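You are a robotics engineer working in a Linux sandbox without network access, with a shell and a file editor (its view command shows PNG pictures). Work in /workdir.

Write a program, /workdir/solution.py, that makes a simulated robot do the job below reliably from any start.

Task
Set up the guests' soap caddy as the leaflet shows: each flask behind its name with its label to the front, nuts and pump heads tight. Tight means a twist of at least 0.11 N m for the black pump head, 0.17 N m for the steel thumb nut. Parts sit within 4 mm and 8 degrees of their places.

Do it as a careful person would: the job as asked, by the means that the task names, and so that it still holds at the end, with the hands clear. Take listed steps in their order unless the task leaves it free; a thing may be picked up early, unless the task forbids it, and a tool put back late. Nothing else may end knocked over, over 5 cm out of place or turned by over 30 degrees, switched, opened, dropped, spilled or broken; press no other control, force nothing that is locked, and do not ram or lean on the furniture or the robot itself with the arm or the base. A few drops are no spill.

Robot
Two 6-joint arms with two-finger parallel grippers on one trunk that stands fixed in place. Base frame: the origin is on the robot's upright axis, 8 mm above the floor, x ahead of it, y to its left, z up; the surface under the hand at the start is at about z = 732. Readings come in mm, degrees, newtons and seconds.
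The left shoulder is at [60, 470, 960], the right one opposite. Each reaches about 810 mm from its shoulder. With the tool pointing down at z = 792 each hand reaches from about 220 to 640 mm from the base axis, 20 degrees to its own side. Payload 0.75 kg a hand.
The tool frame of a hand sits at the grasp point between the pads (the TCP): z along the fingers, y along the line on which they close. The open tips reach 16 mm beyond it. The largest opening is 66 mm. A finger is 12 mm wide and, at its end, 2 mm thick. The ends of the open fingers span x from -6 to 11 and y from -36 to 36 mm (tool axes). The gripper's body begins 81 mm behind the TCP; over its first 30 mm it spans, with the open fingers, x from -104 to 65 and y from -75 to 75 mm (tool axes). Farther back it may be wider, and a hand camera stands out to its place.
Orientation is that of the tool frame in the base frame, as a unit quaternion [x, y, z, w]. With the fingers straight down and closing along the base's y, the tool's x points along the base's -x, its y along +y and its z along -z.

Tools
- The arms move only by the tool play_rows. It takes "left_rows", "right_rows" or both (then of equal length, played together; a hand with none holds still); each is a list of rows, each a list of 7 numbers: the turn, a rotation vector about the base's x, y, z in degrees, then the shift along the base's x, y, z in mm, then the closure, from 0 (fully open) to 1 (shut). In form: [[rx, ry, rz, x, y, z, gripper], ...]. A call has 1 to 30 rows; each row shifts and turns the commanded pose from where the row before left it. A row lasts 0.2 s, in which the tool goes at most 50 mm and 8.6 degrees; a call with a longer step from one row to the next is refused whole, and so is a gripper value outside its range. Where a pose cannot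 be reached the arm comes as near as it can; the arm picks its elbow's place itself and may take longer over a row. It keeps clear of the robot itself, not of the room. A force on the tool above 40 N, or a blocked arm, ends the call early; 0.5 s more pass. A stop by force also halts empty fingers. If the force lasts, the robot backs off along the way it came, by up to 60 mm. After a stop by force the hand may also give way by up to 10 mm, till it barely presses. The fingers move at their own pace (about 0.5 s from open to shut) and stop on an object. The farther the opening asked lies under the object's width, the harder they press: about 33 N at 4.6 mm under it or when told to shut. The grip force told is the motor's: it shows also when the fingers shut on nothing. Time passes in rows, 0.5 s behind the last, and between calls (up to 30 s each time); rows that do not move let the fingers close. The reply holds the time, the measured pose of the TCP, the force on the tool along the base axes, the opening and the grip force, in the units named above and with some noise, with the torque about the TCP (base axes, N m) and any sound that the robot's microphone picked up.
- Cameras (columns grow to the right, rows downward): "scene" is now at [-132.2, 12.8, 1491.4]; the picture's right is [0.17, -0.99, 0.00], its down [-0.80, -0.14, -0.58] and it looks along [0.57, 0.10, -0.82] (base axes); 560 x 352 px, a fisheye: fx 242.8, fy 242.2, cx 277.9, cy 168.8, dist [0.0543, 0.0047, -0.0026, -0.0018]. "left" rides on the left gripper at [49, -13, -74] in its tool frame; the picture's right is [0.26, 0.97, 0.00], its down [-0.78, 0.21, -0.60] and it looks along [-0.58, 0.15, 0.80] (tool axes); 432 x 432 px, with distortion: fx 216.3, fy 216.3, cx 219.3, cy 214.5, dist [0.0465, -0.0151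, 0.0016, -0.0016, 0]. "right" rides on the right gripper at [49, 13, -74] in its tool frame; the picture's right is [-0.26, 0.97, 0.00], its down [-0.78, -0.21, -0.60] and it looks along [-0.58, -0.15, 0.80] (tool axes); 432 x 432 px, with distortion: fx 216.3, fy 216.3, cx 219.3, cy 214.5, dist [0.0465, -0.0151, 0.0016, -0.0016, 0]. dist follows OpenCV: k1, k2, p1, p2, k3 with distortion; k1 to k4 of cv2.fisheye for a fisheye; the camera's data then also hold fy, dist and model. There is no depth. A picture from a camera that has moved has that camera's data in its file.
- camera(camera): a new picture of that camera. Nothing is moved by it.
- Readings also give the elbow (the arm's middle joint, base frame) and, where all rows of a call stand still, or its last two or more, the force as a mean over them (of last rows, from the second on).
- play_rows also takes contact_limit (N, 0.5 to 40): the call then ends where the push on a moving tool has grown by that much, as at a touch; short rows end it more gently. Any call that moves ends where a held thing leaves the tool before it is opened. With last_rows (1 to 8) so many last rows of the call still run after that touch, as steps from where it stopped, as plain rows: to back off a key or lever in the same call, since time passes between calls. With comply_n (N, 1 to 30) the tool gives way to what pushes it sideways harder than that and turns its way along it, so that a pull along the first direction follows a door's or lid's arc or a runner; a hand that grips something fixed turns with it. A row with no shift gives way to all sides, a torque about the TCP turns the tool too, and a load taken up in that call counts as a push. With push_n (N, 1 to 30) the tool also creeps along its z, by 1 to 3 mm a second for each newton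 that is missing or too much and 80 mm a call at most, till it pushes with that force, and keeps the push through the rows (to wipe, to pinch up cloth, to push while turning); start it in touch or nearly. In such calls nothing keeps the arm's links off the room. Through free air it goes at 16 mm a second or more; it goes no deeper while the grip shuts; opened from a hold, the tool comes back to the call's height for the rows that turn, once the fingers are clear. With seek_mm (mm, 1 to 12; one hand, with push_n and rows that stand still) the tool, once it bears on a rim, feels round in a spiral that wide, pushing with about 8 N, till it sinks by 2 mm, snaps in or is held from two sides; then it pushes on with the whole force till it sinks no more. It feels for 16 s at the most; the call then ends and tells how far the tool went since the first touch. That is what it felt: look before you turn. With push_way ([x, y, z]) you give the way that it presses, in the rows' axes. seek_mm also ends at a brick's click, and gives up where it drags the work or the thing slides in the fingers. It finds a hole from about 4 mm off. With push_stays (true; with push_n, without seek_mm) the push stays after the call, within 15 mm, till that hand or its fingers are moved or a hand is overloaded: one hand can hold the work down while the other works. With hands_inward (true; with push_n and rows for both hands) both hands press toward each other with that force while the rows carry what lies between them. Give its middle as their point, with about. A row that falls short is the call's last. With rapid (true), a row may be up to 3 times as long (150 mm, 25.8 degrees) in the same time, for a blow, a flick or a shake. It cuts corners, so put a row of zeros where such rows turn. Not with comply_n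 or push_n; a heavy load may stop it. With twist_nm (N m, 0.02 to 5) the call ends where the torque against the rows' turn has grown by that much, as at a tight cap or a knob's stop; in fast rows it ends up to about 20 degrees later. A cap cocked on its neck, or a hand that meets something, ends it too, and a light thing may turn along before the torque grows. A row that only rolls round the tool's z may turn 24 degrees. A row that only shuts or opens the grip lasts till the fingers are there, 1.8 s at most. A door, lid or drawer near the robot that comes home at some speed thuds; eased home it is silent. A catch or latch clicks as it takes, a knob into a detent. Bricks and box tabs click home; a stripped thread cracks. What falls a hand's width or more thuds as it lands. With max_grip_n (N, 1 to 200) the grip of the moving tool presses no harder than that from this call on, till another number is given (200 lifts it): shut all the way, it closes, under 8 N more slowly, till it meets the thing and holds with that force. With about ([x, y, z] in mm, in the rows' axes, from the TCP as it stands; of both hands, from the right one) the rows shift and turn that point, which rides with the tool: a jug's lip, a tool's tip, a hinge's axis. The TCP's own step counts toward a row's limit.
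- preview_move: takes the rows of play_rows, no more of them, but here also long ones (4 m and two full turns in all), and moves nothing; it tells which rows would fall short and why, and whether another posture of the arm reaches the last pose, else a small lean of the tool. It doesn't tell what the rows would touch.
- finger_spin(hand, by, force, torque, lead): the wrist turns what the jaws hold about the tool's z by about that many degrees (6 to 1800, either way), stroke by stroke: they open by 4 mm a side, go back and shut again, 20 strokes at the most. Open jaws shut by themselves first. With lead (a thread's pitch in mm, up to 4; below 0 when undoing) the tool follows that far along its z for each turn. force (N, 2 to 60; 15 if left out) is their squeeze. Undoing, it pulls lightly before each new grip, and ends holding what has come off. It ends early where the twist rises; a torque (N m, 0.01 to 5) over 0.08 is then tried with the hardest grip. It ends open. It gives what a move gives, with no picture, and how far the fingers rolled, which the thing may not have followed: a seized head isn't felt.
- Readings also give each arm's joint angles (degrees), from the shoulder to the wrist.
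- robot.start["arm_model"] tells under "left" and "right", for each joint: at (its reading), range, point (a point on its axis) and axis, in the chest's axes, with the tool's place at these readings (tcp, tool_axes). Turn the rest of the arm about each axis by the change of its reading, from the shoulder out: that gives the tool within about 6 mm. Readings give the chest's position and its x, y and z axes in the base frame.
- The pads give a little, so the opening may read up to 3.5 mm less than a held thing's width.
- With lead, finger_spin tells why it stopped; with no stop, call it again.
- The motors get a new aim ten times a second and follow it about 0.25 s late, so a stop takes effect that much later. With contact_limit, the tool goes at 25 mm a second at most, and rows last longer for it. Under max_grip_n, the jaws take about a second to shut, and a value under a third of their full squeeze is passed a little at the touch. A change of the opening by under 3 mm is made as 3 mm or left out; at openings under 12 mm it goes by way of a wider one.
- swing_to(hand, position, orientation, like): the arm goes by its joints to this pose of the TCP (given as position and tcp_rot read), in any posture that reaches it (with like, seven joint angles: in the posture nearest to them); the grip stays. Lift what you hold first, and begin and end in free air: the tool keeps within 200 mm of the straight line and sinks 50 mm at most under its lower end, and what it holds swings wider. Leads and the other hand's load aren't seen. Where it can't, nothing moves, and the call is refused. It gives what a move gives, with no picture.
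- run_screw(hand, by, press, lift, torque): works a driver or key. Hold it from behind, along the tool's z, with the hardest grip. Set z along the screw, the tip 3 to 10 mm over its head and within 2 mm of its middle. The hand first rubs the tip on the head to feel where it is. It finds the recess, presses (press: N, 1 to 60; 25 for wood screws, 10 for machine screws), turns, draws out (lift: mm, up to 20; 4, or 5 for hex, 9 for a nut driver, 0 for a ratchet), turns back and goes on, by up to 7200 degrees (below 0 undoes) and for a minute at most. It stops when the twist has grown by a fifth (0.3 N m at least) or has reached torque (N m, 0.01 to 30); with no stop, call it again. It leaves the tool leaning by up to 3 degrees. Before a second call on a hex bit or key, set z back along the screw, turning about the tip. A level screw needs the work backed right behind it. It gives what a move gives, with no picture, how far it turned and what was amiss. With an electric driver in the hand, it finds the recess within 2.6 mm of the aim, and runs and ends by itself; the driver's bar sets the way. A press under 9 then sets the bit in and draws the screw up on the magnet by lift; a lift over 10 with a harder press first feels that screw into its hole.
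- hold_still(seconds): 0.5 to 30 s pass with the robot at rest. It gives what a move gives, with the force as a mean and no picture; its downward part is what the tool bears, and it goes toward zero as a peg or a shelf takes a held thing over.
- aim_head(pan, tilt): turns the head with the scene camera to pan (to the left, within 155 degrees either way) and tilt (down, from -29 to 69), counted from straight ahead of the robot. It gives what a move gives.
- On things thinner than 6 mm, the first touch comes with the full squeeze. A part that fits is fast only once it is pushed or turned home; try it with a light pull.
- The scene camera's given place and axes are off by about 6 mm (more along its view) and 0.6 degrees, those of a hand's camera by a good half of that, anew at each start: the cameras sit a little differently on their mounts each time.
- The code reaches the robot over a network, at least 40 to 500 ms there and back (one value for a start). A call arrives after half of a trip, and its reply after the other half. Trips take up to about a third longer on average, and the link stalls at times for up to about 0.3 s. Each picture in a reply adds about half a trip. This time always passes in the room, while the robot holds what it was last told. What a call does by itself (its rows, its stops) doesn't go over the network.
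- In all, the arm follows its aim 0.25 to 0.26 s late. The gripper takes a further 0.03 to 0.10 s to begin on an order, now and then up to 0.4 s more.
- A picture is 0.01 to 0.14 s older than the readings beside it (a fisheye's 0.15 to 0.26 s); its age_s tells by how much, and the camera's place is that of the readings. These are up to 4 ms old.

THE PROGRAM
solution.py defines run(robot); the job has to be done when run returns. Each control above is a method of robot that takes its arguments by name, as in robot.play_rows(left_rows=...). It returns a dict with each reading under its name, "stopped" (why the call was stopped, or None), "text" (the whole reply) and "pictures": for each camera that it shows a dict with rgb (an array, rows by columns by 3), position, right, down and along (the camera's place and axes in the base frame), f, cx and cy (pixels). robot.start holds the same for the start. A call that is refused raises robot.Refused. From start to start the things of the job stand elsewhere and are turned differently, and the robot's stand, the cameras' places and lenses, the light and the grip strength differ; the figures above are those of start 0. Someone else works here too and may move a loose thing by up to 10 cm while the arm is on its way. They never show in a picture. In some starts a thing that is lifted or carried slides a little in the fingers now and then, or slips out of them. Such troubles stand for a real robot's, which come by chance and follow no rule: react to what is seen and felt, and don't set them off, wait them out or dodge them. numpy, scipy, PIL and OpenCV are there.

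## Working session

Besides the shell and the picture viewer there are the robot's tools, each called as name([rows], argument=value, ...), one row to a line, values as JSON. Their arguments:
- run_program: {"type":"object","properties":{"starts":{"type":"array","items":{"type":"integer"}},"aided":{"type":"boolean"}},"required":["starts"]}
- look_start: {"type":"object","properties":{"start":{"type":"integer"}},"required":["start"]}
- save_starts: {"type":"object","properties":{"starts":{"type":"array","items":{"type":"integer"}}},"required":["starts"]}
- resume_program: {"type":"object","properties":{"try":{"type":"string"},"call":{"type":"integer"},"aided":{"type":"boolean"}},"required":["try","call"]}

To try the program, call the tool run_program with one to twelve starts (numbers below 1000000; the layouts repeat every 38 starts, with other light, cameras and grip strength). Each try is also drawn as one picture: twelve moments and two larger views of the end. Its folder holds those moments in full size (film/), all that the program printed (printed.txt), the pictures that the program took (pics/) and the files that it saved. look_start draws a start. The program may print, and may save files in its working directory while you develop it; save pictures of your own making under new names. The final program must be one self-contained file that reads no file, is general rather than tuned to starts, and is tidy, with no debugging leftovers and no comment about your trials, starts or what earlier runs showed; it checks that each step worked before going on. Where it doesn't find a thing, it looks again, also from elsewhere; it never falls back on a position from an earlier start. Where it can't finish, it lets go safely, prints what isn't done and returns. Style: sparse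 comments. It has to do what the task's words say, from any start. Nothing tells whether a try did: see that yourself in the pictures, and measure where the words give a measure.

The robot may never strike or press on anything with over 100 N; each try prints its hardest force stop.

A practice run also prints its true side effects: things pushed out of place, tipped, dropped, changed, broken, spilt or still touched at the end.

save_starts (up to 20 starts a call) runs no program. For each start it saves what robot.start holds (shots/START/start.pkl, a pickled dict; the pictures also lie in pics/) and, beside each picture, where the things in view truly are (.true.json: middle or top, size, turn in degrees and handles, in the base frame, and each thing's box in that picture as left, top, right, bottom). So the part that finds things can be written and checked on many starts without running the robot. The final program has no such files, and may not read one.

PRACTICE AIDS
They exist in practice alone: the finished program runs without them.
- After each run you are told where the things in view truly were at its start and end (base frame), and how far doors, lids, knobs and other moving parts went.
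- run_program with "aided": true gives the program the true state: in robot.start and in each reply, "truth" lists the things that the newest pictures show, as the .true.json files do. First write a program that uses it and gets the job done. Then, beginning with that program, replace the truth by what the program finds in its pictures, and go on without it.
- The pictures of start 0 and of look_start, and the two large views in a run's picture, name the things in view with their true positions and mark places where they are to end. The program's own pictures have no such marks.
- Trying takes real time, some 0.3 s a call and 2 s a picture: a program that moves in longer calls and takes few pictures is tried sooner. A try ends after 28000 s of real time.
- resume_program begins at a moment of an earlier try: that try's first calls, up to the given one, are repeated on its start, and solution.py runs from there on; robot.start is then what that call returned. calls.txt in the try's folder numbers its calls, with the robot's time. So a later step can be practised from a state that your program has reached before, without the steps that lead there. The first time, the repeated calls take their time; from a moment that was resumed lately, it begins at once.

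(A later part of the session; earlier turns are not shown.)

```bash
cd /workdir; cat src/30_pictures.py src/40_world.py src/48_search.py
```

```text
# ---------------------------------------------------------------- pictures and their edges

def sample(image, pixels):
    flat = np.asarray(pixels, np.float32).reshape(-1, 2)
    padded = np.resize(flat, (len(flat) // 1024 + 1, 1024, 2))
    values = cv2.remap(image, padded, None, cv2.INTER_LINEAR, borderMode=cv2.BORDER_CONSTANT)
    return values.reshape((-1,) + image.shape[2:])[:len(flat)].reshape(np.shape(pixels)[:-1] + image.shape[2:])


class Picture:
    def __init__(self, camera, data, readings):
        self.camera, self.readings, self.rgb = camera, readings, np.asarray(data["rgb"])[..., :3].astype(np.float32)
        self.given_pose = shift(data["position"])
        axes = np.array([data["right"], data["down"], data["along"]]).T
        self.given_pose[:3, :3] = Rotation.from_matrix(axes).as_matrix()
        self.pose = self.given_pose
        self.focal, self.centre = vec(data["f"], data.get("fy", data["f"])), vec(data["cx"], data["cy"])
        self.fisheye, self.lens = data.get("model") == "fisheye", np.array(data.get("dist", np.zeros(5)), float)
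        red, green, blue = np.moveaxis(self.rgb / self.table_colour().astype(np.float32), 2, 0)
        light = (red + green + blue) / 3
        hues = cv2.GaussianBlur(np.dstack([blue - red, green - (red + blue) / 2, light + 0.3]), (0, 0), 0.9)
        self.tone = np.dstack([cv2.GaussianBlur(light, (0, 0), 0.6), hues[..., :2] / hues[..., 2:]])
        self.slopes = [cv2.Scharr(self.tone, cv2.CV_32F, *order) / 32 for order in ((1, 0), (0, 1))]
        self.grain = 0.004 + 2 * float(np.median(np.abs(self.slopes[0][..., 0])))
        self.free = np.zeros(self.rgb.shape[:2], np.float32)
        self.free[3:-3, 3:-3] = 1

    def table_colour(self):
        """The table is the bluest of the large, light and even areas."""
        small = cv2.resize(self.rgb, None, fx=0.25, fy=0.25, interpolation=cv2.INTER_AREA)
        light = small.mean(2)
        even = cv2.morphologyEx(light, cv2.MORPH_GRADIENT, np.ones((3, 3))) < 0.15 * light
        colours = small[even & (light > 45) & (small[..., 0] > 0.5 * small[..., 1]) & (small.max(2) < 252)]
        if len(colours) < 20:
            return vec(130, 145, 155)
        blueness = colours[:, 2] / colours[:, 0]
        return np.median(colours[blueness >= 0.92 * np.percentile(blueness, 95)], axis=0)

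    def to_pixels(self, local):
        if self.fisheye:
            off = norm(local[..., :2], axis=-1) + 1e-9
            angle = np.arctan2(off, local[..., 2])
            bent = local[..., :2] * (angle * np.polyval(np.r_[self.lens[::-1], 1], angle ** 2) / off)[..., None]
        else:
            flat = np.clip(local[..., :2] / np.maximum(local[..., 2:], 1.0), -1.35, 1.35)
            x, y = flat[..., 0], flat[..., 1]
            k1, k2, p1, p2, k3 = self.lens
            r2 = x * x + y * y
            gain = 1 + r2 * (k1 + r2 * (k2 + r2 * k3)) + 2 * (p1 * y + p2 * x)
            bent = np.stack([x * gain + p2 * r2, y * gain + p1 * r2], axis=-1)
        return bent * self.focal + self.centre

    def project(self, points):
        return self.to_pixels(apply(inverse(self.pose), points))

    def rays(self, pixels):
        flat = ((np.asarray(pixels, float) - self.centre) / self.focal).reshape(-1, 1, 2)
        undo = cv2.fisheye.undistortPoints if self.fisheye else cv2.undistortPoints
        flat = undo(flat, np.eye(3), self.lens).reshape(-1, 2)
        return unit(np.c_[flat, np.ones(len(flat))]) @ self.pose[:3, :3].T

    def shows(self, points):
        ahead = unit(points - self.pose[:3, 3]) @ self.pose[:3, 2] > 0.4
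        return ahead & (sample(self.free, self.project(points)) > 0.99)

    def tint(self, finish):
        """From 0 to 1, how much each pixel looks like a finish."""
        return np.clip(self.tone @ np.float32(TINTS[finish][:3]) + TINTS[finish][3], 0, 1)

    def cover(self, bodies, rim):
        hidden = np.zeros(self.free.shape, np.uint8)
        for solids, pose in bodies:
            for solid in solids:
                local = apply(inverse(self.pose) @ pose, solid.points)
                pixels = local[:, :2] / np.maximum(local[:, 2:], 1) * self.focal * 1.015 + self.centre
                cv2.fillConvexPoly(hidden, cv2.convexHull(pixels.round().astype(np.int32)), 1)
        self.free *= 1 - cv2.dilate(hidden, np.ones((2 * rim + 1,) * 2))


class Outline:
    """Points on the edges that the first of the bodies should show in a picture."""

    def __init__(self, picture, bodies, count=1):
        eye, pixel = picture.pose[:3, 3], 1 / picture.focal[0]
        ends = np.concatenate([apply(pose, solid.edges(apply(inverse(pose), eye)))
                               for solids, pose in bodies[:count] for solid in solids if solid.drawn])
        lengths = norm(unit(ends[:, 0] - eye) - unit(ends[:, 1] - eye), axis=1) / pixel
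        self.spacing = np.clip(lengths.sum() / 700, 1.5, 5)
        marks = np.arange(self.spacing / 2, lengths.sum() - 1e-6, self.spacing)
        edge = np.searchsorted(np.cumsum(lengths), marks)
        ways = ends[edge, 0] - ends[edge, 1]
        points = ends[edge, 1] + ways * ((np.cumsum(lengths)[edge] - marks) / lengths[edge])[:, None]
        keep = picture.shows(points)
        points, ways = points[keep], ways[keep]
        rays = unit(points - eye)
        across = unit(np.cross(rays, ways))
        probes = np.concatenate([unit(rays + k * pixel * across) for k in (0, -1, 1)])
        depth, finish, _ = (k.reshape(3, -1) for k in cast(bodies, eye, probes))
        keep = (depth[0] > norm(points - eye, axis=1) - 1.5) & (finish[1] != finish[2])
        before, after = TONES[finish[1, keep]], TONES[finish[2, keep]]
        brighter = (after[:, 0] > before[:, 1]) * 1.0 - (before[:, 0] > after[:, 1])
        self.contrast = np.c_[brighter, 1.5 * unit(after[:, 2:] - before[:, 2:])].astype(np.float32)
        self.shiny = np.isin(finish[1:, keep], [FINISHES.index("silver"), FINISHES.index("post")]).any(0)
        self.worth = np.where(np.maximum(before[:, 1], after[:, 1]) > FINISH["black top"][1], 1, 0.3)
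        self.picture, self.points = picture, points[keep]
        self.pixels = picture.project(self.points)
        self.motion = np.stack([picture.project(self.points + 0.01 * k) - self.pixels for k in np.eye(3)], axis=2) * 100
        along = unit(np.einsum("nij,nj->ni", self.motion, ways[keep]))
        self.normals = np.c_[-along[:, 1], along[:, 0]].astype(np.float32)
        pull = np.einsum("ni,nij->nj", self.normals, self.motion)
        self.by_twist = np.c_[np.cross(self.points, pull), pull]

    def response(self, offsets, chosen=slice(None)):
        """How well the picture shows each point's edge at its pixel + offsets[..., point, :]."""
        dx, dy = (sample(slope, self.pixels[chosen] + offsets) for slope in self.picture.slopes)
        nx, ny, contrast = self.normals[chosen, :1], self.normals[chosen, 1:], self.contrast[chosen]
        across, along = dx * nx + dy * ny, dy * nx - dx * ny
        strength, askew = (np.einsum("...nc,nc->...n", k, contrast) for k in (across, along))
        strength = np.maximum(strength, 0)
        either_way = np.clip(np.abs(across[..., 0]) - np.abs(along[..., 0]), 0, 1.5 * strength + self.shiny[chosen])
        return strength + either_way * (contrast[:, 0] == 0), np.abs(askew)

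    def candidates(self, reach):
        """Offsets along the normals of up to four edges near each point, and their credibility."""
        steps = np.arange(-reach - 0.5, reach + 0.6, 0.5)
        strength, askew = (k.T for k in self.response(steps[:, None, None] * self.normals))
        left, middle, right = strength[:, :-2], strength[:, 1:-1], strength[:, 2:]
        clear = np.maximum(middle - askew[:, 1:-1] - self.picture.grain, 0) * ((middle >= left) & (middle > right))
        offsets = steps[1:-1] + np.clip(0.25 * (right - left) / np.maximum(2 * middle - left - right, 1e-9), -0.3, 0.3)
        credit = clear / (clear + self.picture.grain + 0.15 * clear.max(1, keepdims=True))
        best = np.argsort(-credit, axis=1)[:, :4]
        return np.take_along_axis(offsets, best, 1), np.take_along_axis(credit, best, 1)

    def search(self, spread):
        """The best match among the twists spread @ z, where z is standard normal."""
        chosen, rng = slice(None, None, len(self.points) // 130 + 1), np.random.default_rng(0)
        levers = np.cross(np.eye(3), self.points[chosen, None]).transpose(0, 2, 1)
        moves = np.concatenate([self.motion[chosen] @ levers, self.motion[chosen]], axis=2) @ spread
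        _, sizes, ways = np.linalg.svd(moves.reshape(-1, 6) / np.sqrt(len(moves)), full_matrices=False)
        if sizes[0] < 1.3:
            return np.zeros(6)
        ways, sizes = ways[sizes > 0.6], sizes[sizes > 0.6]
        cell = 1.5 if sizes[0] > 8 else 1.0
        half = int(min(3 * sizes[0] + 3, 60) / cell)
        grid = np.stack(np.mgrid[-half:half + 1, -half:half + 1], axis=-1) * cell
        strength, askew = self.response(grid[:, :, None], chosen)
        clear = np.maximum(strength - 1.5 * askew - self.picture.grain, 0)
        table = (clear / (clear + 0.03)).astype(np.float32)
        moves = (moves @ ways.T / cell).astype(np.float32)
        tries = np.r_[np.zeros((1, len(sizes))), rng.normal(size=(int(min(60 * sizes[0] ** 2, 6000)), len(sizes))) * 1.2]
        for slack, kept in ((3, 60), (1, 30), (0, 15), (0, 1)):
            slack = min(slack, int(sizes[0] / 3))
            loose = cv2.dilate(table, np.ones((2 * slack + 1,) * 2)).reshape(table.shape)
            i, j = (np.clip(np.rint(tries @ moves[:, k].T).astype(int) + half, 0, 2 * half) for k in (0, 1))
            score = loose[i, j, np.arange(len(moves))].mean(1) - 0.004 * np.sum(tries ** 2, axis=1)
            best = tries[np.argsort(-score)[:kept]]
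            jitter = np.minimum((slack + 0.7) * cell / sizes, 1) / np.sqrt(len(sizes)) * 1.3
            tries = np.r_[best, np.repeat(best, 30, axis=0) + rng.normal(size=(30 * len(best), len(sizes))) * jitter]
        return best[0] @ ways


class Match:
    """Fits the first bodies to a picture's edges by a move of the frame, whose covariance is doubt."""

    def __init__(self, picture, bodies, frame, doubt, count=1):
        self.score, self.length, self.pose, self.surprise = 0.0, 0.0, frame, 0.0
        root, axes = np.linalg.cholesky(doubt + 1e-6 * np.eye(6)), twists(frame[:3, 3], frame[:3, :3])
        outline = Outline(picture, bodies, count)
        if len(outline.points) < 8:
            return
        z = outline.search(axes @ root)
        for reach, widths in ((4, (1.8, 1.5, 1.2, 1.0)), (2, (0.9, 0.8, 0.7, 0.7))):
            moved = frame @ nudged(np.eye(4), root @ z) @ inverse(frame)
            outline = Outline(picture, [(s, moved @ pose) for s, pose in bodies[:count]] + bodies[count:], count)
            if len(outline.points) < 8:
                return
            offsets, credit = outline.candidates(reach)
            slopes = outline.by_twist @ twists((moved @ frame)[:3, 3], frame[:3, :3])
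            offsets = offsets + (slopes @ root @ z)[:, None]
            for width in widths:
                shares = credit * np.exp(-0.5 * ((offsets - (slopes @ root @ z)[:, None]) / width) ** 2)
                total = shares.sum(1)
                self.agreement = total / (total + 0.15)
                # Neighbouring points err alike, so a whole outline counts as a few dozen measurements.
                weights = self.agreement / (0.6 * width) ** 2 * min(outline.spacing / 8, 30 / len(total))
                self.information = slopes.T @ (slopes * weights[:, None])
                self.evidence = slopes.T @ (weights * (shares * offsets).sum(1) / (total + 1e-9))
                z = np.linalg.solve(np.eye(6) + root.T @ self.information @ root, root.T @ self.evidence)
        self.outline, self.pose, self.surprise = outline, frame @ nudged(np.eye(4), root @ z), norm(z)
        self.score = np.average(self.agreement, weights=outline.worth)
        self.length = outline.worth.sum() * outline.spacing
# ---------------------------------------------------------------- where everything is

FREE = 1e3
ARM_DOUBT = vec(1, 0.8, 0.8, 3, 1.3, 1.5, 0.5, 0.5, 0.5, 4, 4, 4)
HAND_DOUBT = vec(0.25, 0.25, 0.2, 0.8, 0.8, 0.8)


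class World:
    """A Kalman filter over a tree of frames. Each frame has six errors: turns and shifts in its own axes."""

    def __init__(self):
        names = ["table", "scene camera", *SHAPES]
        names += [hand + piece for hand in HANDS for piece in (" joints", " shoulder", "", " camera")]
        self.slot = {name: slice(6 * k, 6 * k + 6) for k, name in enumerate(names)}
        self.covariance = np.zeros((6 * len(names),) * 2)
        self.local, self.parent = {}, {}
        self.offsets = {hand: np.zeros(6) for hand in HANDS}
        self.reading, self.bent, self.labels, self.table_edge = {}, {}, {}, None
        self.place("table", shift(0, 0, 735), (0.03, 0.03, 0.01, 0.01, 0.01, 12))
        for hand in HANDS:
            self.place(hand + " shoulder", shift(SHOULDER[hand]), ARM_DOUBT[6:])
            self.place(hand + " joints", np.eye(4), ARM_DOUBT[:6], hand + " shoulder")
            self.place(hand, np.eye(4), HAND_DOUBT, hand + " joints")
            self.place(hand + " camera", CAMERA_MOUNT[hand], (0.4, 0.4, 0.4, 2.5, 2.5, 4.5), hand)

    def place(self, name, local, doubt, parent=None):
        slot = self.slot[name]
        self.local[name], self.parent[name] = local, parent
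        self.covariance[slot], self.covariance[:, slot] = 0, 0
        self.covariance[slot, slot] = np.diag(np.square(doubt))

    def forget(self, name):
        for child in self.children(name):
            self.forget(child)
        for record in (self.local, self.parent, self.labels):
            record.pop(name, None)

    def state(self):
        return copy.deepcopy(vars(self))

    def restore(self, state):
        vars(self).update(copy.deepcopy(state))

    def things(self):
        return [name for name in SHAPES if name in self.local]

    def children(self, name):
        return [thing for thing in self.things() if self.parent[thing] == name]

    def family(self, name):
        return [name] + [thing for child in self.children(name) for thing in self.family(child)]

    def pose(self, name, seen_from=None):
        pose = self.pose(self.parent[name]) @ self.local[name] if name else np.eye(4)
        return inverse(self.pose(seen_from)) @ pose if seen_from else pose

    def gain(self, name):
        """The frame's twist for each error."""
        if name is None:
            return np.zeros((6, len(self.covariance)))
        gain, pose = self.gain(self.parent[name]), self.pose(name)
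        gain[:, self.slot[name]] = self.bent[name] if name in self.bent else twists(pose[:3, 3], pose[:3, :3])
        return gain

    def relative_gain(self, name, other, frame):
        return np.linalg.solve(twists(frame[:3, 3], frame[:3, :3]), self.gain(name) - self.gain(other))

    def doubt(self, name, other, frame):
        gain = self.relative_gain(name, other, frame)
        return gain @ self.covariance @ gain.T

    def attach(self, name, parent):
        change = np.eye(len(self.covariance))
        change[self.slot[name]] = self.relative_gain(name, parent, self.pose(name))
        self.covariance = change @ self.covariance @ change.T
        self.local[name], self.parent[name] = self.pose(name, parent), parent

    def note_label(self, flask, signs):
        """Adds up the signs of a label on a flask's four faces, and makes the likeliest face its front."""
        signs = self.labels.get(flask, vec(0.01, 0, 0, 0)) + signs
        face, change, slot = signs.argmax(), np.eye(len(self.covariance)), self.slot[flask]
        change[slot, slot] = np.kron(np.eye(2), spin(-90 * face)[:3, :3])
        self.covariance = change @ self.covariance @ change.T
        self.local[flask], self.labels[flask] = self.local[flask] @ spin(90 * face), np.roll(signs, -face)

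    def loosen(self, name, doubt):
        """Allows for an unseen move of a thing: about the pads in the tool's axes if it is held, else in the base's."""
        own, parent = self.pose(name), self.parent[name]
        frame = self.pose(parent) @ shift(PAD) if parent in HANDS else shift(own[:3, 3])
        spread = np.linalg.solve(twists(own[:3, 3], own[:3, :3]), twists(frame[:3, 3], frame[:3, :3])) * doubt
        self.covariance[self.slot[name], self.slot[name]] += spread @ spread.T

    def correct(self, gain, information, evidence):
        """Takes in a measurement of gain @ errors, in information form."""
        cross = self.covariance @ gain.T
        weight = cross @ np.linalg.inv(np.eye(len(gain)) + information @ gain @ cross)
        self.covariance -= weight @ information @ cross.T
        self.covariance = (self.covariance + self.covariance.T) / 2
        errors = weight @ evidence
        for name in self.local:
            step = errors[self.slot[name]]
            self.local[name] = self.local[name] @ shift(step[3:]) @ turn(step[:3])
        for hand in HANDS:
            self.offsets[hand] += errors[self.slot[hand + " joints"]]
            self.read(hand, self.reading[hand])

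    def pin(self, name, other, local, doubt):
        """Takes in that the thing has this pose in the other's frame, with these doubts along the pose's axes."""
        step = step_between(inverse(local) @ self.pose(name, other), np.eye(4))
        frame = self.pose(other) @ local @ shift(-step[3:])
        information = np.diag(1 / np.square(doubt))
        self.correct(self.relative_gain(name, other, frame), information, information @ step)

    def read(self, hand, reading):
        """Takes in a new reading; the part of the hand's error that no offset explains changes with the way gone."""
        way = step_between(self.reading.get(hand, reading), reading)
        kept, slot = np.exp(-norm(way[:3]) / 90 - norm(way[3:]) / 300), self.slot[hand]
        self.covariance[slot] *= kept
        self.covariance[:, slot] *= kept
        self.covariance[slot, slot] += np.diag(HAND_DOUBT ** 2) * (1 - kept ** 2)
        self.local[hand] = nudged(np.eye(4), kept * step_between(np.eye(4), self.local[hand]))
        joints = joints_for(hand, reading)
        frames = arm_frames(hand, joints + self.offsets[hand])
        self.local[hand + " joints"] = shift(-SHOULDER[hand]) @ frames[-1] @ inverse(arm_frames(hand, joints)[-1]) @ reading
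        self.reading[hand], self.bent[hand + " joints"] = reading, joint_twists(frames)

    def unbent(self, hand, tool):
        return shift(SHOULDER[hand]) @ inverse(self.local[hand + " shoulder"]) @ tool @ inverse(self.local[hand])

    def joints_at(self, hand, tool):
        """What the joints read when the tool truly has this pose."""
        return joints_for(hand, self.unbent(hand, tool)) - self.offsets[hand]

    def within_reach(self, hand, tool, span=584):
        """The tool pose, drawn toward the shoulder if the wrist is too far from it."""
        wrist = apply(self.unbent(hand, tool), -HAND_LENGTH * UP) - SHOULDER[hand]
        excess = norm(wrist[:2]) - np.sqrt(max(span ** 2 - wrist[2] ** 2, 1))
        return shift(*(-max(excess, 0) * unit(wrist[:2])), 0) @ tool

    def tool_at(self, hand, joints):
        plain = arm_frames(hand, joints + self.offsets[hand])[-1]
        return self.local[hand + " shoulder"] @ shift(-SHOULDER[hand]) @ plain @ self.local[hand]

    def strain(self, hand, tool):
        """A cost that grows near the joints' limits."""
        joints = self.joints_at(hand, tool)
        margin = np.minimum(joints - JOINT_LOW, JOINT_HIGH - joints)
        return np.sum(np.maximum(1 - margin / vec(5, 6, 16, 10, 10, 6), 0) ** 2 + BLOCKED * (margin < 0), axis=-1)
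# ---------------------------------------------------------------- searching the table

CELL = 3
GRID = np.stack(np.mgrid[120:930:CELL, -840:780:CELL], axis=-1).astype(np.float32)
SYMMETRY = {"dish": 180, "plate": 180, "stand": 180, "flask": 90, "nut": 1}


def tint_of(name):
    finish = FINISHES[SHAPES[name][0].finish]
    return finish if finish in TINTS else None


def depth_map(picture, bodies, tint):
    """How far one sees past the known bodies; not at all where they have the tint that is sought."""
    rows, columns = picture.free.shape
    pixels = np.stack(np.meshgrid(np.arange(1.5, columns, 4), np.arange(1.5, rows, 4)), axis=-1)
    depth, finish, _ = cast(bodies, picture.pose[:3, 3], picture.rays(pixels))
    depth[np.array([name.split()[0] == tint for name in FINISHES])[finish]] = 0
    depth = np.minimum(depth, 2000).astype(np.float32).reshape(pixels.shape[:2])
    return cv2.resize(cv2.erode(depth, np.ones((3, 3))), (columns, rows), interpolation=cv2.INTER_NEAREST)


def plan_view(picture, depth, tint, height):
    """A picture laid on the grid at a height: where it shows, and its tint or its edges' doubled angles."""
    points = np.dstack([GRID, np.full(GRID.shape[:2], height, np.float32)])
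    pixels = picture.project(points).astype(np.float32)
    shown = picture.shows(points) & (sample(depth, pixels) > norm(points - picture.pose[:3, 3], axis=2) - 5)
    if tint:
        return shown, shown * sample(picture.tint(tint), pixels)
    tone = sample(picture.tone, cv2.resize(pixels, None, fx=2, fy=2)) * np.float32([1, 2, 2])
    slope = (cv2.Scharr(tone, cv2.CV_32F, 0, 1) + 1j * cv2.Scharr(tone, cv2.CV_32F, 1, 0)) / 32
    edges = np.sum(slope ** 2, axis=2) / (np.sum(np.abs(slope) ** 2, axis=2) + (0.012 + picture.grain) ** 2)
    return shown, shown * edges.reshape(len(GRID), 2, -1, 2).mean((1, 3))


def table_edge(views, floor):
    """The outline of the table top."""
    shown, bare = (sum(k) for k in zip(*[plan_view(*view, "bare", floor) for view in views]))
    bare = cv2.morphologyEx(np.uint8(bare > 0.45 * shown + 0.4), cv2.MORPH_OPEN, np.ones((7, 7)))
    return cv2.convexHull(GRID[bare == bare.max()])


def label_signs(picture, bodies, flask):
    """For each face of the first body: up to 1 if it shows a label, down to -1 if it is bare."""
    patch = np.stack(np.meshgrid(np.linspace(-11, 11, 5), -22.6, np.linspace(52, 92, 7)), axis=-1).reshape(-1, 3)
    eye, tint, signs = picture.pose[:3, 3], picture.tint(tint_of(flask)), np.zeros(4)
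    for face in range(4):
        pose = bodies[0][1] @ spin(90 * face)
        points = apply(pose, patch)
        rays = unit(points - eye)
        facing = np.mean(rays @ pose[:3, 1])
        seen = picture.shows(points) & (cast(bodies, eye, rays)[0] > norm(points - eye, axis=1) - 3)
        if facing > 0.08 and seen.mean() > 0.3:
            sign = np.clip(1.25 - 5 * sample(tint, picture.project(points[seen])).mean(), -1, 1)
            signs[face] = sign * seen.mean() * np.clip(4 * facing - 0.7 if sign > 0 else 3 * facing - 0.2, 0, 1)
    return signs


def stencil(name, attitude):
    """Level layers of points, with weights for a tint or with doubled angles for edges."""
    tint, solids = tint_of(name), SHAPES[name]
    if tint:
        solids = [solid for solid in solids if FINISHES[solid.finish] == tint]
        corners = apply(attitude, np.concatenate([solid.points for solid in solids]))
        low, high = corners.min(0), corners.max(0)
        plane = np.stack(np.mgrid[low[0] - 12:high[0] + 12:1.5, low[1] - 12:high[1] + 12:1.5, 0:1], axis=-1)[:, :, 0]
        planes = [plane + height * UP for height in low[2] + (high[2] - low[2]) * vec(0.12, 0.38, 0.64, 0.9)]
        inside = enclosed(solids, attitude, planes)
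        for plane, section in zip(planes, inside):
            ring = (cv2.distanceTransform(np.uint8(~section), cv2.DIST_L2, 3) < 7) & ~section
            weights = (section - (0.8 if name in PUMPS else 0.5) * ring * section.sum() / ring.sum()) / inside.sum()
            yield plane[0, 0, 2], plane[section | ring], weights[section | ring]
        return
    ends = apply(attitude, np.concatenate([solid.edges(apply(inverse(attitude), 1e4 * UP)) for solid in solids if solid.drawn]))
    ends = ends[np.abs(ends[:, 0, 2] - ends[:, 1, 2]) < 0.5]
    lines = [np.linspace(a, b, int(norm(a - b)) + 2) for a, b in ends]
    points, ways = np.concatenate([line[1:] for line in lines]), np.concatenate([np.diff(line, axis=0) for line in lines])
    weights = (unit(ways) @ [1j, -1, 0]) ** 2 * norm(ways, axis=1) / norm(ways, axis=1).sum()
    for height in np.unique(points[:, 2].round()):
        layer = points[:, 2].round() == height
        if layer.mean() > 0.15:
            yield height, points[layer], weights[layer]


def likely_poses(views, floor, area, name, attitude, count):
    """The places on the table where a thing in this attitude agrees best with (picture, depth map) views."""
    tint, layers, peaks = tint_of(name), [], []
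    for height, points, weights in stencil(name, attitude):
        shown, cue = (sum(k) for k in zip(*[plan_view(*view, tint, floor + height) for view in views]))
        fields = np.float32([cue.real, cue.imag, shown] / (shown + 1.5) ** (0.3 if tint else 1))
        layers.append((points, weights, [cv2.GaussianBlur(field, (0, 0), 0.6) for field in fields]))
    radius = max(norm(points[:, :2], axis=1).max() for points, _, _ in layers)
    period, half = SYMMETRY.get(kind(name), 360) if tilt_of(attitude) < 5 else 360, int(radius / CELL) + 1
    allowed = cv2.fillConvexPoly(np.zeros(GRID.shape[:2], np.float32), np.int32((area - GRID[0, 0])[..., ::-1] / CELL), 1)
    for yaw in np.linspace(0, period, int(period * RAD * radius / (10 if tint else 5 + radius / 60)) + 1, endpoint=False):
        score = np.zeros(GRID.shape[:2], np.float32)
        for points, weights, fields in layers:
            cells = tuple(np.rint(apply(spin(yaw), points)[:, :2].T / CELL).astype(int) + half)
            turned = weights * np.exp(2j * yaw * RAD * (not tint))
            for field, values in zip(fields, (turned.real, turned.imag, -0.08 * np.abs(weights))):
                kernel = np.zeros((2 * half + 1,) * 2, np.float32)
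                np.add.at(kernel, cells, values)
                score += cv2.filter2D(field, -1, kernel, borderType=cv2.BORDER_CONSTANT) if values.any() else 0
        score *= allowed
        for _ in range(count):
            i, j = np.unravel_index(score.argmax(), score.shape)
            peaks.append((score[i, j], GRID[i, j], yaw))
            score[max(i - 6, 0):i + 7, max(j - 6, 0):j + 7] = 0
    chosen = []
    for score, point, yaw in sorted(peaks, key=lambda peak: -peak[0]):
        if all(norm(point - at) > max(radius / 2, 18) or abs(wrap(yaw - turned, period)) > 30 for _, at, turned in chosen):
            chosen.append((score, point, yaw))
    return [(score, shift(*point, 0) @ spin(yaw) @ attitude) for score, point, yaw in chosen[:count]]
```

```bash
cd /workdir; cat src/45_room.py src/47_plans.py
```

```text
# ---------------------------------------------------------------- room to move

def surface_points(solids, spacing=5):
    rng, points = np.random.default_rng(0), []
    for solid in solids:
        hull = ConvexHull(solid.points)
        found = [np.linspace(a, b, int(norm(a - b) / 2) + 2) for a, b in solid.ends]
        for corners in solid.points[hull.simplices]:
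            area = norm(np.cross(corners[1] - corners[0], corners[2] - corners[0])) / 2
            found.append(rng.dirichlet((1, 1, 1), int(area / spacing ** 2)) @ corners)
        found = np.concatenate(found)
        for hole in solid.holes:
            found = found[(found @ hole.planes[:, :3].T + hole.planes[:, 3]).max(1) > 0.01]
        points.append(found[np.unique(np.round(found / spacing), axis=0, return_index=True)[1]])
    return np.concatenate(points)


class Bulk:
    """Convex pieces in the tool's frame, each with the distance that it should keep from things."""

    def __init__(self, opening, load=None):
        pieces = [(solid.points, 15) for solid in HAND]
        for side in (-1, 1):
            tip, joint = box((-2, 9), (0, 2), (16,)), box((-6.5, 11.5), (1.5, 6.5), (3,))
            knuckle = box((-22, 21), (6, 25), (-40,))
            for points, want in ((np.r_[tip, joint], 2), (np.r_[joint, knuckle], 6),
                                 (np.r_[knuckle, box(27.5, (7, 26.5), (-79, -50))], 10)):
                pieces.append(((points + [0, opening / 2, 0]) * [1, side, 1], want))
        if load is not None:
            pieces.append((load, 12))
        planes = [np.unique(ConvexHull(points).equations.round(4), axis=0) for points, _ in pieces]
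        self.planes = np.array([np.resize(k, (max(map(len, planes)), 4)) for k in planes], np.float32)
        self.corners = np.array([np.resize(points, (16, 3)) for points, _ in pieces])
        self.want = vec(*[want for _, want in pieces])


def hand_points(tool, opening):
    fingers = [(FINGER_POINTS + [0, opening / 2, 0]) * [1, side, 1] for side in (-1, 1)]
    return apply(tool, np.concatenate([HAND_POINTS, *fingers]))


def arm_points(hand, tool, opening):
    frames = arm_frames(hand, joints_for(hand, tool))
    return np.r_[hand_points(tool, opening), apply(frames[2], FOREARM_POINTS)]


POINTS = {name: surface_points(solids) for name, solids in SHAPES.items()}
CORNERS = {name: box(*zip(points.min(0), points.max(0))) for name, points in POINTS.items()}
HAND_POINTS, FINGER_POINTS = surface_points(HAND, 12), surface_points(FINGERS[1])
FOREARM_POINTS = surface_points([Solid(box(60, 60, (-40, FOREARM)))], 20)
# The edge of the robot's own platform, with the distance that the arms keep from it.
PLATFORM_POINTS = surface_points([Solid(box((130, 184), 610, (765, 842)))], 8)


class Room:
    """What a hand has to keep clear of."""

    def __init__(self, world, without=(), more=()):
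        clouds = [apply(world.pose(name), POINTS[name]) for name in world.things() if name not in without]
        points = np.concatenate([PLATFORM_POINTS, *clouds, *more])
        self.points = points[np.argsort(points[:, 2])].astype(np.float32)
        self.heights, self.floor = self.points[:, 2].copy(), world.pose("table")[2, 3]

    def gaps(self, bulk, tool):
        corners = apply(tool, bulk.corners)
        gaps = corners[..., 2].min(1) - self.floor
        near = self.points[np.searchsorted(self.heights, np.float32(self.floor + gaps.min() - 40)):]
        low, high = corners.min((0, 1)) - 40, corners.max((0, 1)) + 40
        near = near[(near[:, 1] > low[1]) & (near[:, 1] < high[1]) & (near[:, 0] > low[0]) & (near[:, 0] < high[0])]
        planes = (bulk.planes @ inverse(tool)).astype(np.float32)
        return np.minimum(gaps, (planes[..., :3] @ near.T + planes[..., 3:]).max(1).min(1, initial=40))

    def crowding(self, bulk, tool, extra=0):
        gaps = self.gaps(bulk, tool)
        return BLOCKED if gaps.min() < 0 else np.sum(np.maximum(1 - gaps / (bulk.want + extra), 0) ** 2) * 3


def route(world, room, bulk, hand, goal):
    """Joint angles along a clear way to a tool pose, by a lazily checked road map; None if there is none."""
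    rng, scale, start = np.random.default_rng(0), vec(9, 9, 6, 3.5, 3.5, 1.6), world.pose(hand)
    nodes = [world.joints_at(hand, start), world.joints_at(hand, goal)]
    vias = [raised(end, height) for end in (start, goal) for height in (30, 70, 120, 180, 250)]
    vias += [end @ shift(0, 0, -back) for end in (start, goal) for back in (40, 100)]
    for share in np.clip(rng.uniform(-0.3, 1.3, 50), 0, 1):
        between = world.tool_at(hand, nodes[0] + share * (nodes[1] - nodes[0]))
        vias.append(shift(rng.uniform((-130, -80, 0), (50, 80, 240))) @ between)
    vias = [world.within_reach(hand, via) for via in vias]
    nodes = np.array(nodes + [world.joints_at(hand, via) for via in vias if world.strain(hand, via) < BLOCKED])
    lengths = norm((nodes[:, None] - nodes) * scale, axis=2)
    tight = np.array([0, 0] + [room.crowding(bulk, world.tool_at(hand, q), 18) for q in nodes[2:]])
    costs, checked = lengths + 40 + 30 * (tight[:, None] + tight), {}

    def between(i, j, stride):
        return np.linspace(nodes[i], nodes[j], int(lengths[i, j] / stride) + 2)[1:]

    for _ in range(600):
        before, path = dijkstra(costs, indices=0, return_predecessors=True)[1], [1]
        while path[0] != 0:
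            path.insert(0, before[path[0]])
        edges = list(zip(path, path[1:]))
        fresh = [edge for edge in edges if frozenset(edge) not in checked]
        if not fresh:
            clear = all(checked[frozenset(edge)] < BLOCKED for edge in edges)
            return np.concatenate([between(*edge, 45) for edge in edges]) if clear else None
        (i, j), total = fresh[0], 0
        for q in rng.permutation(between(i, j, 22)[:-1]):
            total += room.crowding(bulk, world.tool_at(hand, q), 18)
            if total >= BLOCKED:
                break
        checked[frozenset((i, j))] = total
        costs[i, j] = costs[j, i] = costs[i, j] + 60 * total
    return None
# ---------------------------------------------------------------- choosing grips

# width: between the pads; opening: of the jaws around it; tips: height of the fingertips on the part.
# Heights over its seat: lift, from where it comes straight down; entry, where it can catch; inside, where it is past that.
Handling = namedtuple("Handling", "width opening tips lift entry inside", defaults=(0, 0, 0))
HANDLING = {"dish": Handling(1.5, 17.5, 4.8, 26, 5.5, 2.2), "flask": Handling(23, 43, 126.5, 56, 34.5, 29),
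            "plate": Handling(42, 53, -3, 40, 21, 11.5), "nut": Handling(23, 37, 4.5, 25, 3, 1.5),
            "pump": Handling(31.5, 44, 4.5, 118, 8, 4), "pump's top": Handling(21, 34, 38.5),
            "pump's tube": Handling(3.5, 22, -35), "plate's holes": Handling(37, 56, 0)}
Grip = namedtuple("Grip", "hand handling lean tool")
# aside: the displacements that take the part out from under something before it is lifted.
Move = namedtuple("Move", "cost grip holder local final aside", defaults=(BLOCKED, None, None, None, False, [np.eye(4)]))
LEANS = (0, 10, 20, 30, 38, 45, 52, -10, -20, -30, -38)
FLAT_LEANS = (60, 70, 80, 90, 105, 120, 135, -50, -65, -80, -95, -115)
APPROACH = 56
NOZZLE = np.linspace((0, -12, 43), (0, -28, 40), 6)
bulk_for = functools.cache(Bulk)


def kind(name):
    return name.split()[-1]


def lift_from(holder, name):
    return 28 if holder in ("table", "rest") else HANDLING[kind(name)].lift


def backed(tool, distance):
    return tool @ shift(0, 0, -distance)


def hold_at(point, bearing, lean):
    """A tool pose that points toward the bearing as it leans, with its lowest fingertip corner level with the point."""
    rise = max((16 - PAD[2]) * np.cos(lean * RAD) + 5.5 * abs(np.sin(lean * RAD)), 5.5)
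    return shift(point + rise * UP) @ spin(bearing) @ turn(0, -lean, 0) @ DOWNWARD @ shift(-PAD)


def holds(part):
    """Tool poses in the part's frame, with their leans, extra costs and the piece that is gripped."""
    tips = HANDLING[part].tips
    if part == "dish":
        for x, y, higher, bearing, lean in itertools.product((-35, 0, 35), (-17.3, 17.3), (0, 2.7), (0, 180), LEANS):
            yield hold_at(vec(x, y, tips + higher), bearing, lean), lean, abs(x) / 15 + higher / 2, part
    elif part == "plate":
        for x, aslant, bearing, lean in itertools.product((-20, 0, 20), (-20, -14, -8, 0, 8, 14, 20), (0, 180), LEANS):
            slanted = shift(x, 0, 3) @ turn(aslant, 0, 0) @ shift(0, 0, -3 - 0.27 * abs(aslant))
            yield slanted @ hold_at(tips * UP, bearing, lean), lean, abs(x) / 5 + abs(aslant) / 6, part
            if not aslant:
                yield hold_at(vec(x, 0, 2.8), bearing, lean), lean, abs(x) / 5 + 4, part
        for x, height, bearing, lean in itertools.product((-31, 31), (-1, 2.8), (90, 270), (0, 10, -10, 20, -20, 30, -30)):
            yield hold_at(vec(x, 0, height), bearing, lean), lean, 2 + height / 2 + abs(lean) / 15, "plate's holes"
    else:
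        for bearing, lean in itertools.product(range(0, 360, 15), LEANS + FLAT_LEANS):
            yield hold_at(tips * UP * (part != "nut" or lean < 110), bearing, lean), lean, (lean < 0) / 2, part
            if part == "pump":
                yield hold_at(HANDLING["pump's top"].tips * UP, bearing, lean), lean, (lean < 0) / 2 + 1, "pump's top"
            for lower in (0, 30) if part == "pump" and abs(lean) > 75 else ():
                yield hold_at((HANDLING["pump's tube"].tips - lower) * UP, bearing, lean), lean, 3 + lower / 30, "pump's tube"


def tipped(seat, grip, offset):
    """The dish over its seat with one corner low, the one across from the fingers and away from the shoulder."""
    corner = -np.sign(vec(apply(inverse(seat), SHOULDER[grip.hand])[0], grip.tool[1, 3], 0))
    return shift(offset * corner + 5 * UP) @ turn(-10 * corner[1], 3 * corner[0], 0)


def overhang(grip):
    """How far the fingertips reach below the upright part."""
    return max(-apply(grip.tool, box((-2, 9), grip.handling.width / 2, (16,)))[:, 2].min(), 0)


def nozzle_gap(tool, opening):
    """Between a pump's nozzle and the fingers of a tool that is given in the pump's frame."""
    fingers = bulk_for(opening).planes[len(HAND):]
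    return (fingers[..., :3] @ apply(inverse(tool), NOZZLE).T + fingers[..., 3:]).max(1).min() - 3


@functools.cache
def ways_to_hold(name):
    """Grips with their costs."""
    found = []
    for tool, lean, cost, piece in holds(kind(name)):
        handling = HANDLING[piece]
        planes, own = bulk_for(handling.opening).planes, apply(inverse(tool), POINTS[name][::3])
        if name in FLASKS + PUMPS and (planes[..., :3] @ own.T + planes[..., 3:]).max(1).min() < 1:
            continue
        if name in PUMPS:
            gap = min(nozzle_gap(backed(tool, k), handling.opening) for k in (0, 15, 30, 45))
            if gap < 3.5 or nozzle_gap(tool, handling.width) < 1.5:
                continue
            cost += max(9 - gap, 0) / 8
        cost += 2.2 + abs(lean) / 40 if lean in FLAT_LEANS else (lean / 40) ** 2
        found += [(cost, Grip(hand, handling, lean, tool)) for hand in HANDS]
    return found


def ranked(options):
    return sorted((option for option in options if option[0] < BLOCKED), key=lambda option: option[0])


def some(options, count):
    """The best of the ranked options and a sample of the rest."""
    return options[:count] + options[count::len(options) // count + 1]


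def vacant(world, pose, but=None):
    return all(norm(world.pose(name)[:3, 3] - pose[:3, 3]) > 20 for name in world.things() if name != but)


def cheaper(*moves):
    return min(moves, key=lambda move: move.cost)


def seats_of(task):
    """A pump's nozzle ends as it was set on; it faces the front as on the leaflet wherever a grip allows that."""
    yaws = [(0, yaw) for yaw in task.yaws] + [(15 + abs(k) / 60, k) for k in range(-160, 181, 20) if task.parts == PUMPS]
    return [Move(cost, None, task.holder, task.local @ spin(yaw), True) for cost, yaw in yaws]


class Planner:
    """Finds a grip that takes a part from where it is to its seat, or else to a place in between."""

    def __init__(self, world, name, held=None, shunned=()):
        self.world, self.name, self.room = world, name, Room(world, [name])
        self.exits, self.leeway = ([], 4 + overhang(held) * (name not in PUMPS)) if held else (self.ways_out(), 0)
        options = [(cost + shunned.count(grip[:3]), grip) for cost, grip in ways_to_hold(name)]
        self.first = [(0, held)] if held else self.usable(self.exits, options)

    def ways_out(self):
        """The part's present place, with the ways that free it."""
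        world, is_pump = self.world, self.name in PUMPS
        here, pose = Move(0, None, world.parent[self.name], world.local[self.name]), world.pose(self.name)
        own = apply(pose, POINTS[self.name])
        above = self.room.points[self.room.heights > own[:, 2].min() + 17]
        overhead, around, found = cKDTree(above[:, :2]), cKDTree(above), []
        if here.holder not in ("table", "rest") or overhead.query(own[:, :2])[0].min() > 5:
            return [here]

        def caught(points):
            return enclosed(SHAPES["stand"][2:], world.pose("stand"), points).sum() if "stand" in world.local else 0

        rise, margin = (7, 18) if is_pump else (3, 8)
        first_gap = around.query(own + rise * UP)[0].min()
        for bearing, veer in itertools.product(range(0, 360, 15), (0,) if is_pump else (0, -0.5, 0.5, -1, 1)):
            way = apply(spin(bearing + heading(pose[:3, 2]) * is_pump), (1, 0, 0))
            # It is not sure on which side of a near thing a pump's tube lies, so that is drawn out lengthwise.
            cost, aside = abs(veer) / 2 + 10 * np.sin(bearing * RAD) ** 2 * (is_pump and first_gap < 8), []
            for distance in range(0, 160, 4):
                aside.append(nudged(pose, np.r_[veer * distance * UP, distance * way + rise * UP]) @ inverse(pose))
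                moved = apply(aside[-1], own)
                gap = around.query(moved, distance_upper_bound=20)[0].min()
                cost += 0.08 + max(12 - gap, 0) / 40 + 3 * (gap < min(first_gap - 1.5, 5) or caught(moved) > caught(own))
                if cost > 25 or abs(veer) * distance > 30:
                    break
                if overhead.query(moved[:, :2], distance_upper_bound=20)[0].min() > margin:
                    found.append(here._replace(cost=cost, aside=aside))
                    break
        return ranked(found)[:6] or [here._replace(cost=25)]

    def reaching(self, place, options):
        """Adds to each grip's cost that of reaching a place with it. Also gives tool poses that have to be clear."""
        pose, final = self.world.pose(place.holder) @ place.local, kind(self.name) * place.final
        costs, grips = zip(*options)
        tools = pose @ np.array([tipped(pose, grip, 3) @ grip.tool if final == "dish" else grip.tool for grip in grips])
        back, left = APPROACH * (not final or final in THREADS), np.array([grip.hand == "left" for grip in grips])

        def strain(poses):
            result = np.zeros(len(poses))
            result[left], result[~left] = self.world.strain("left", poses[left]), self.world.strain("right", poses[~left])
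            return result

        lifted = raised(place.aside[-1] @ tools, lift_from(place.holder, self.name))
        costs = 2 * sum(map(strain, (tools, lifted, backed(tools, back)))) + costs + place.cost + BLOCKED * (tools[:, 2, 2] > 0)
        if final == "plate":
            costs += (np.maximum(np.abs(tools[:, 2, 1]) / RAD - 8, 0) / 2.5) ** 2
            costs += [BLOCKED * (grip.handling != HANDLING["plate"] or overhang(grip) > 16) for grip in grips]
        if final in THREADS:
            costs += np.minimum(strain(pose @ spin(-45) @ inverse(pose) @ tools), 0.5 if final == "pump" else 3)
        return costs, np.stack([tools, raised(place.aside[-1] @ tools, 25), backed(tools, back / 2)], axis=1)

    def crowded(self, cost, grip, tools):
        for tool in tools:
            if cost < BLOCKED:
                cost += self.room.crowding(bulk_for(grip.handling.opening), raised(tool, self.leeway))
        return cost

    def usable(self, places, options):
        """The grips that work at one of the places, the cheapest first."""
        costs, tools = map(np.array, zip(*[self.reaching(place, options) for place in places]))
        return ranked((min(self.crowded(costs[i, k], grip, tools[i, k]) for i in np.argsort(costs[:, k])[:3]), grip)
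                      for k, (_, grip) in enumerate(options))

    def direct(self, places, options, bound=BLOCKED):
        """The cheapest move to one of the places with one of the grips."""
        move = Move(bound)
        for place in places if options else ():
            costs, tools = self.reaching(place, options)
            for k in some(sorted(np.nonzero(costs < move.cost)[0], key=costs.item), 25):
                if costs[k] < move.cost:
                    grip = options[k][1]
                    move = cheaper(move, place._replace(cost=self.crowded(costs[k], grip, tools[k]), grip=grip))
        return move

    def by_way_of(self, stops, last, move):
        """A move to a stop from which one of the last grips goes on, if both are cheaper than the given move."""
        legs = [(self.reaching(stop, self.first)[0].min(), self.reaching(stop._replace(cost=0), last)[0].min(), stop)
                for stop in some(stops, 400)]
        for least, rest, stop in some(ranked((there + onward, onward, stop) for there, onward, stop in legs), 60):
            there = self.direct([stop] * int(least < move.cost), self.first, move.cost - rest - 0.3)
            if there.grip:
                onward = self.direct([stop._replace(cost=0)], last, move.cost - there.cost)
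                move = there._replace(cost=there.cost + onward.cost) if onward.grip else move
        return move

    def best(self, seats):
        lying = tilt_of(self.world.pose(self.name)) > 45
        if lying:
            seats = seats + [stop._replace(cost=stop.cost + 2) for stop in some(self.stops(), 40)]
        move = self.direct(seats, self.first)
        if not self.first or move.cost < min(self.first[0][0], 6 * lying) + 3 + 3 * lying:
            return move
        last = self.usable(seats, [option for option in ways_to_hold(self.name) if option[0] < 5])
        if last and not lying:
            move = self.by_way_of(self.stops(), last, move)
        if last and kind(self.name) in LYING and (lying or move.cost > 15):
            move = self.by_way_of(self.free_spots(LYING[kind(self.name)]), last, move)
        return move

    def stops(self):
        """Where the part can be left upright for a while."""
        world, name = self.world, self.name
        if name == "plate" and "rest" in world.local:
            return [Move(4, None, "rest", shift(0, y, REST_TOP) @ spin(yaw)) for y in (0, -12, 12, -18, 18)
                    for yaw in (0, 180)] + self.free_spots([np.eye(4)])
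        if name not in PUMPS:
            return self.free_spots([np.eye(4)])
        return [Move(2, None, task.holder, task.local @ spin(yaw)) for task in STEPS[-1] for yaw in range(0, 360, 20)
                if vacant(world, world.pose(task.holder) @ task.local, name)]

    def free_spots(self, attitudes):
        """Places on the bare table, which cost more far away and close to other things."""
        tree, here, found = cKDTree(self.room.points[::3, :2]), self.world.pose(self.name)[:2, 3], []
        yaws = range(0, 360, 45)
        for x, y in itertools.product(range(250, 580, 40), range(-600, 601, 40)):
            if cv2.pointPolygonTest(self.world.table_edge, (x, y), True) > 90:
                for attitude, yaw in itertools.product(attitudes, yaws):
                    spot = shift(x, y, 0) @ spin(yaw) @ attitude
                    gap = tree.query(apply(spot, POINTS[self.name][::7])[:, :2], distance_upper_bound=60)[0].min()
                    if gap > 20:
                        found.append(Move(2.5 + max(55 - gap, 0) / 15 + norm(here - (x, y)) / 600, None, "table", spot))
        return ranked(found)


def best_stroke(world, name, options, wanted):
    """Of the grips with costs, the one that turns the part best clockwise, and how far it can."""
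    room, pose, known = Room(world, [name]), world.pose(name), {}

    def possible(grip, angle):
        tool = spin(-angle) @ grip.tool
        key = (*grip[:3], round(heading(tool[:3, 1]) / 7.5) % 48)
        if key not in known:
            tools = [backed(pose @ tool, k) for k in (0, APPROACH / 2, APPROACH)]
            known[key] = (all(world.strain(grip.hand, at) < 0.9 for at in tools[::2])
                          and all(room.crowding(bulk_for(grip.handling.opening), at) < 1.5 for at in tools))
        return known[key]

    strokes = []
    for cost, grip in options:
        angle = next((k for k in np.arange(0, 250, 7.5) if not possible(grip, k)), 250) - 7.5
        strokes.append(((min(angle, wanted) + angle / 1000) / (1.5 + cost), grip, min(angle, wanted)))
    return max(strokes, key=lambda stroke: stroke[0])[1:]
```

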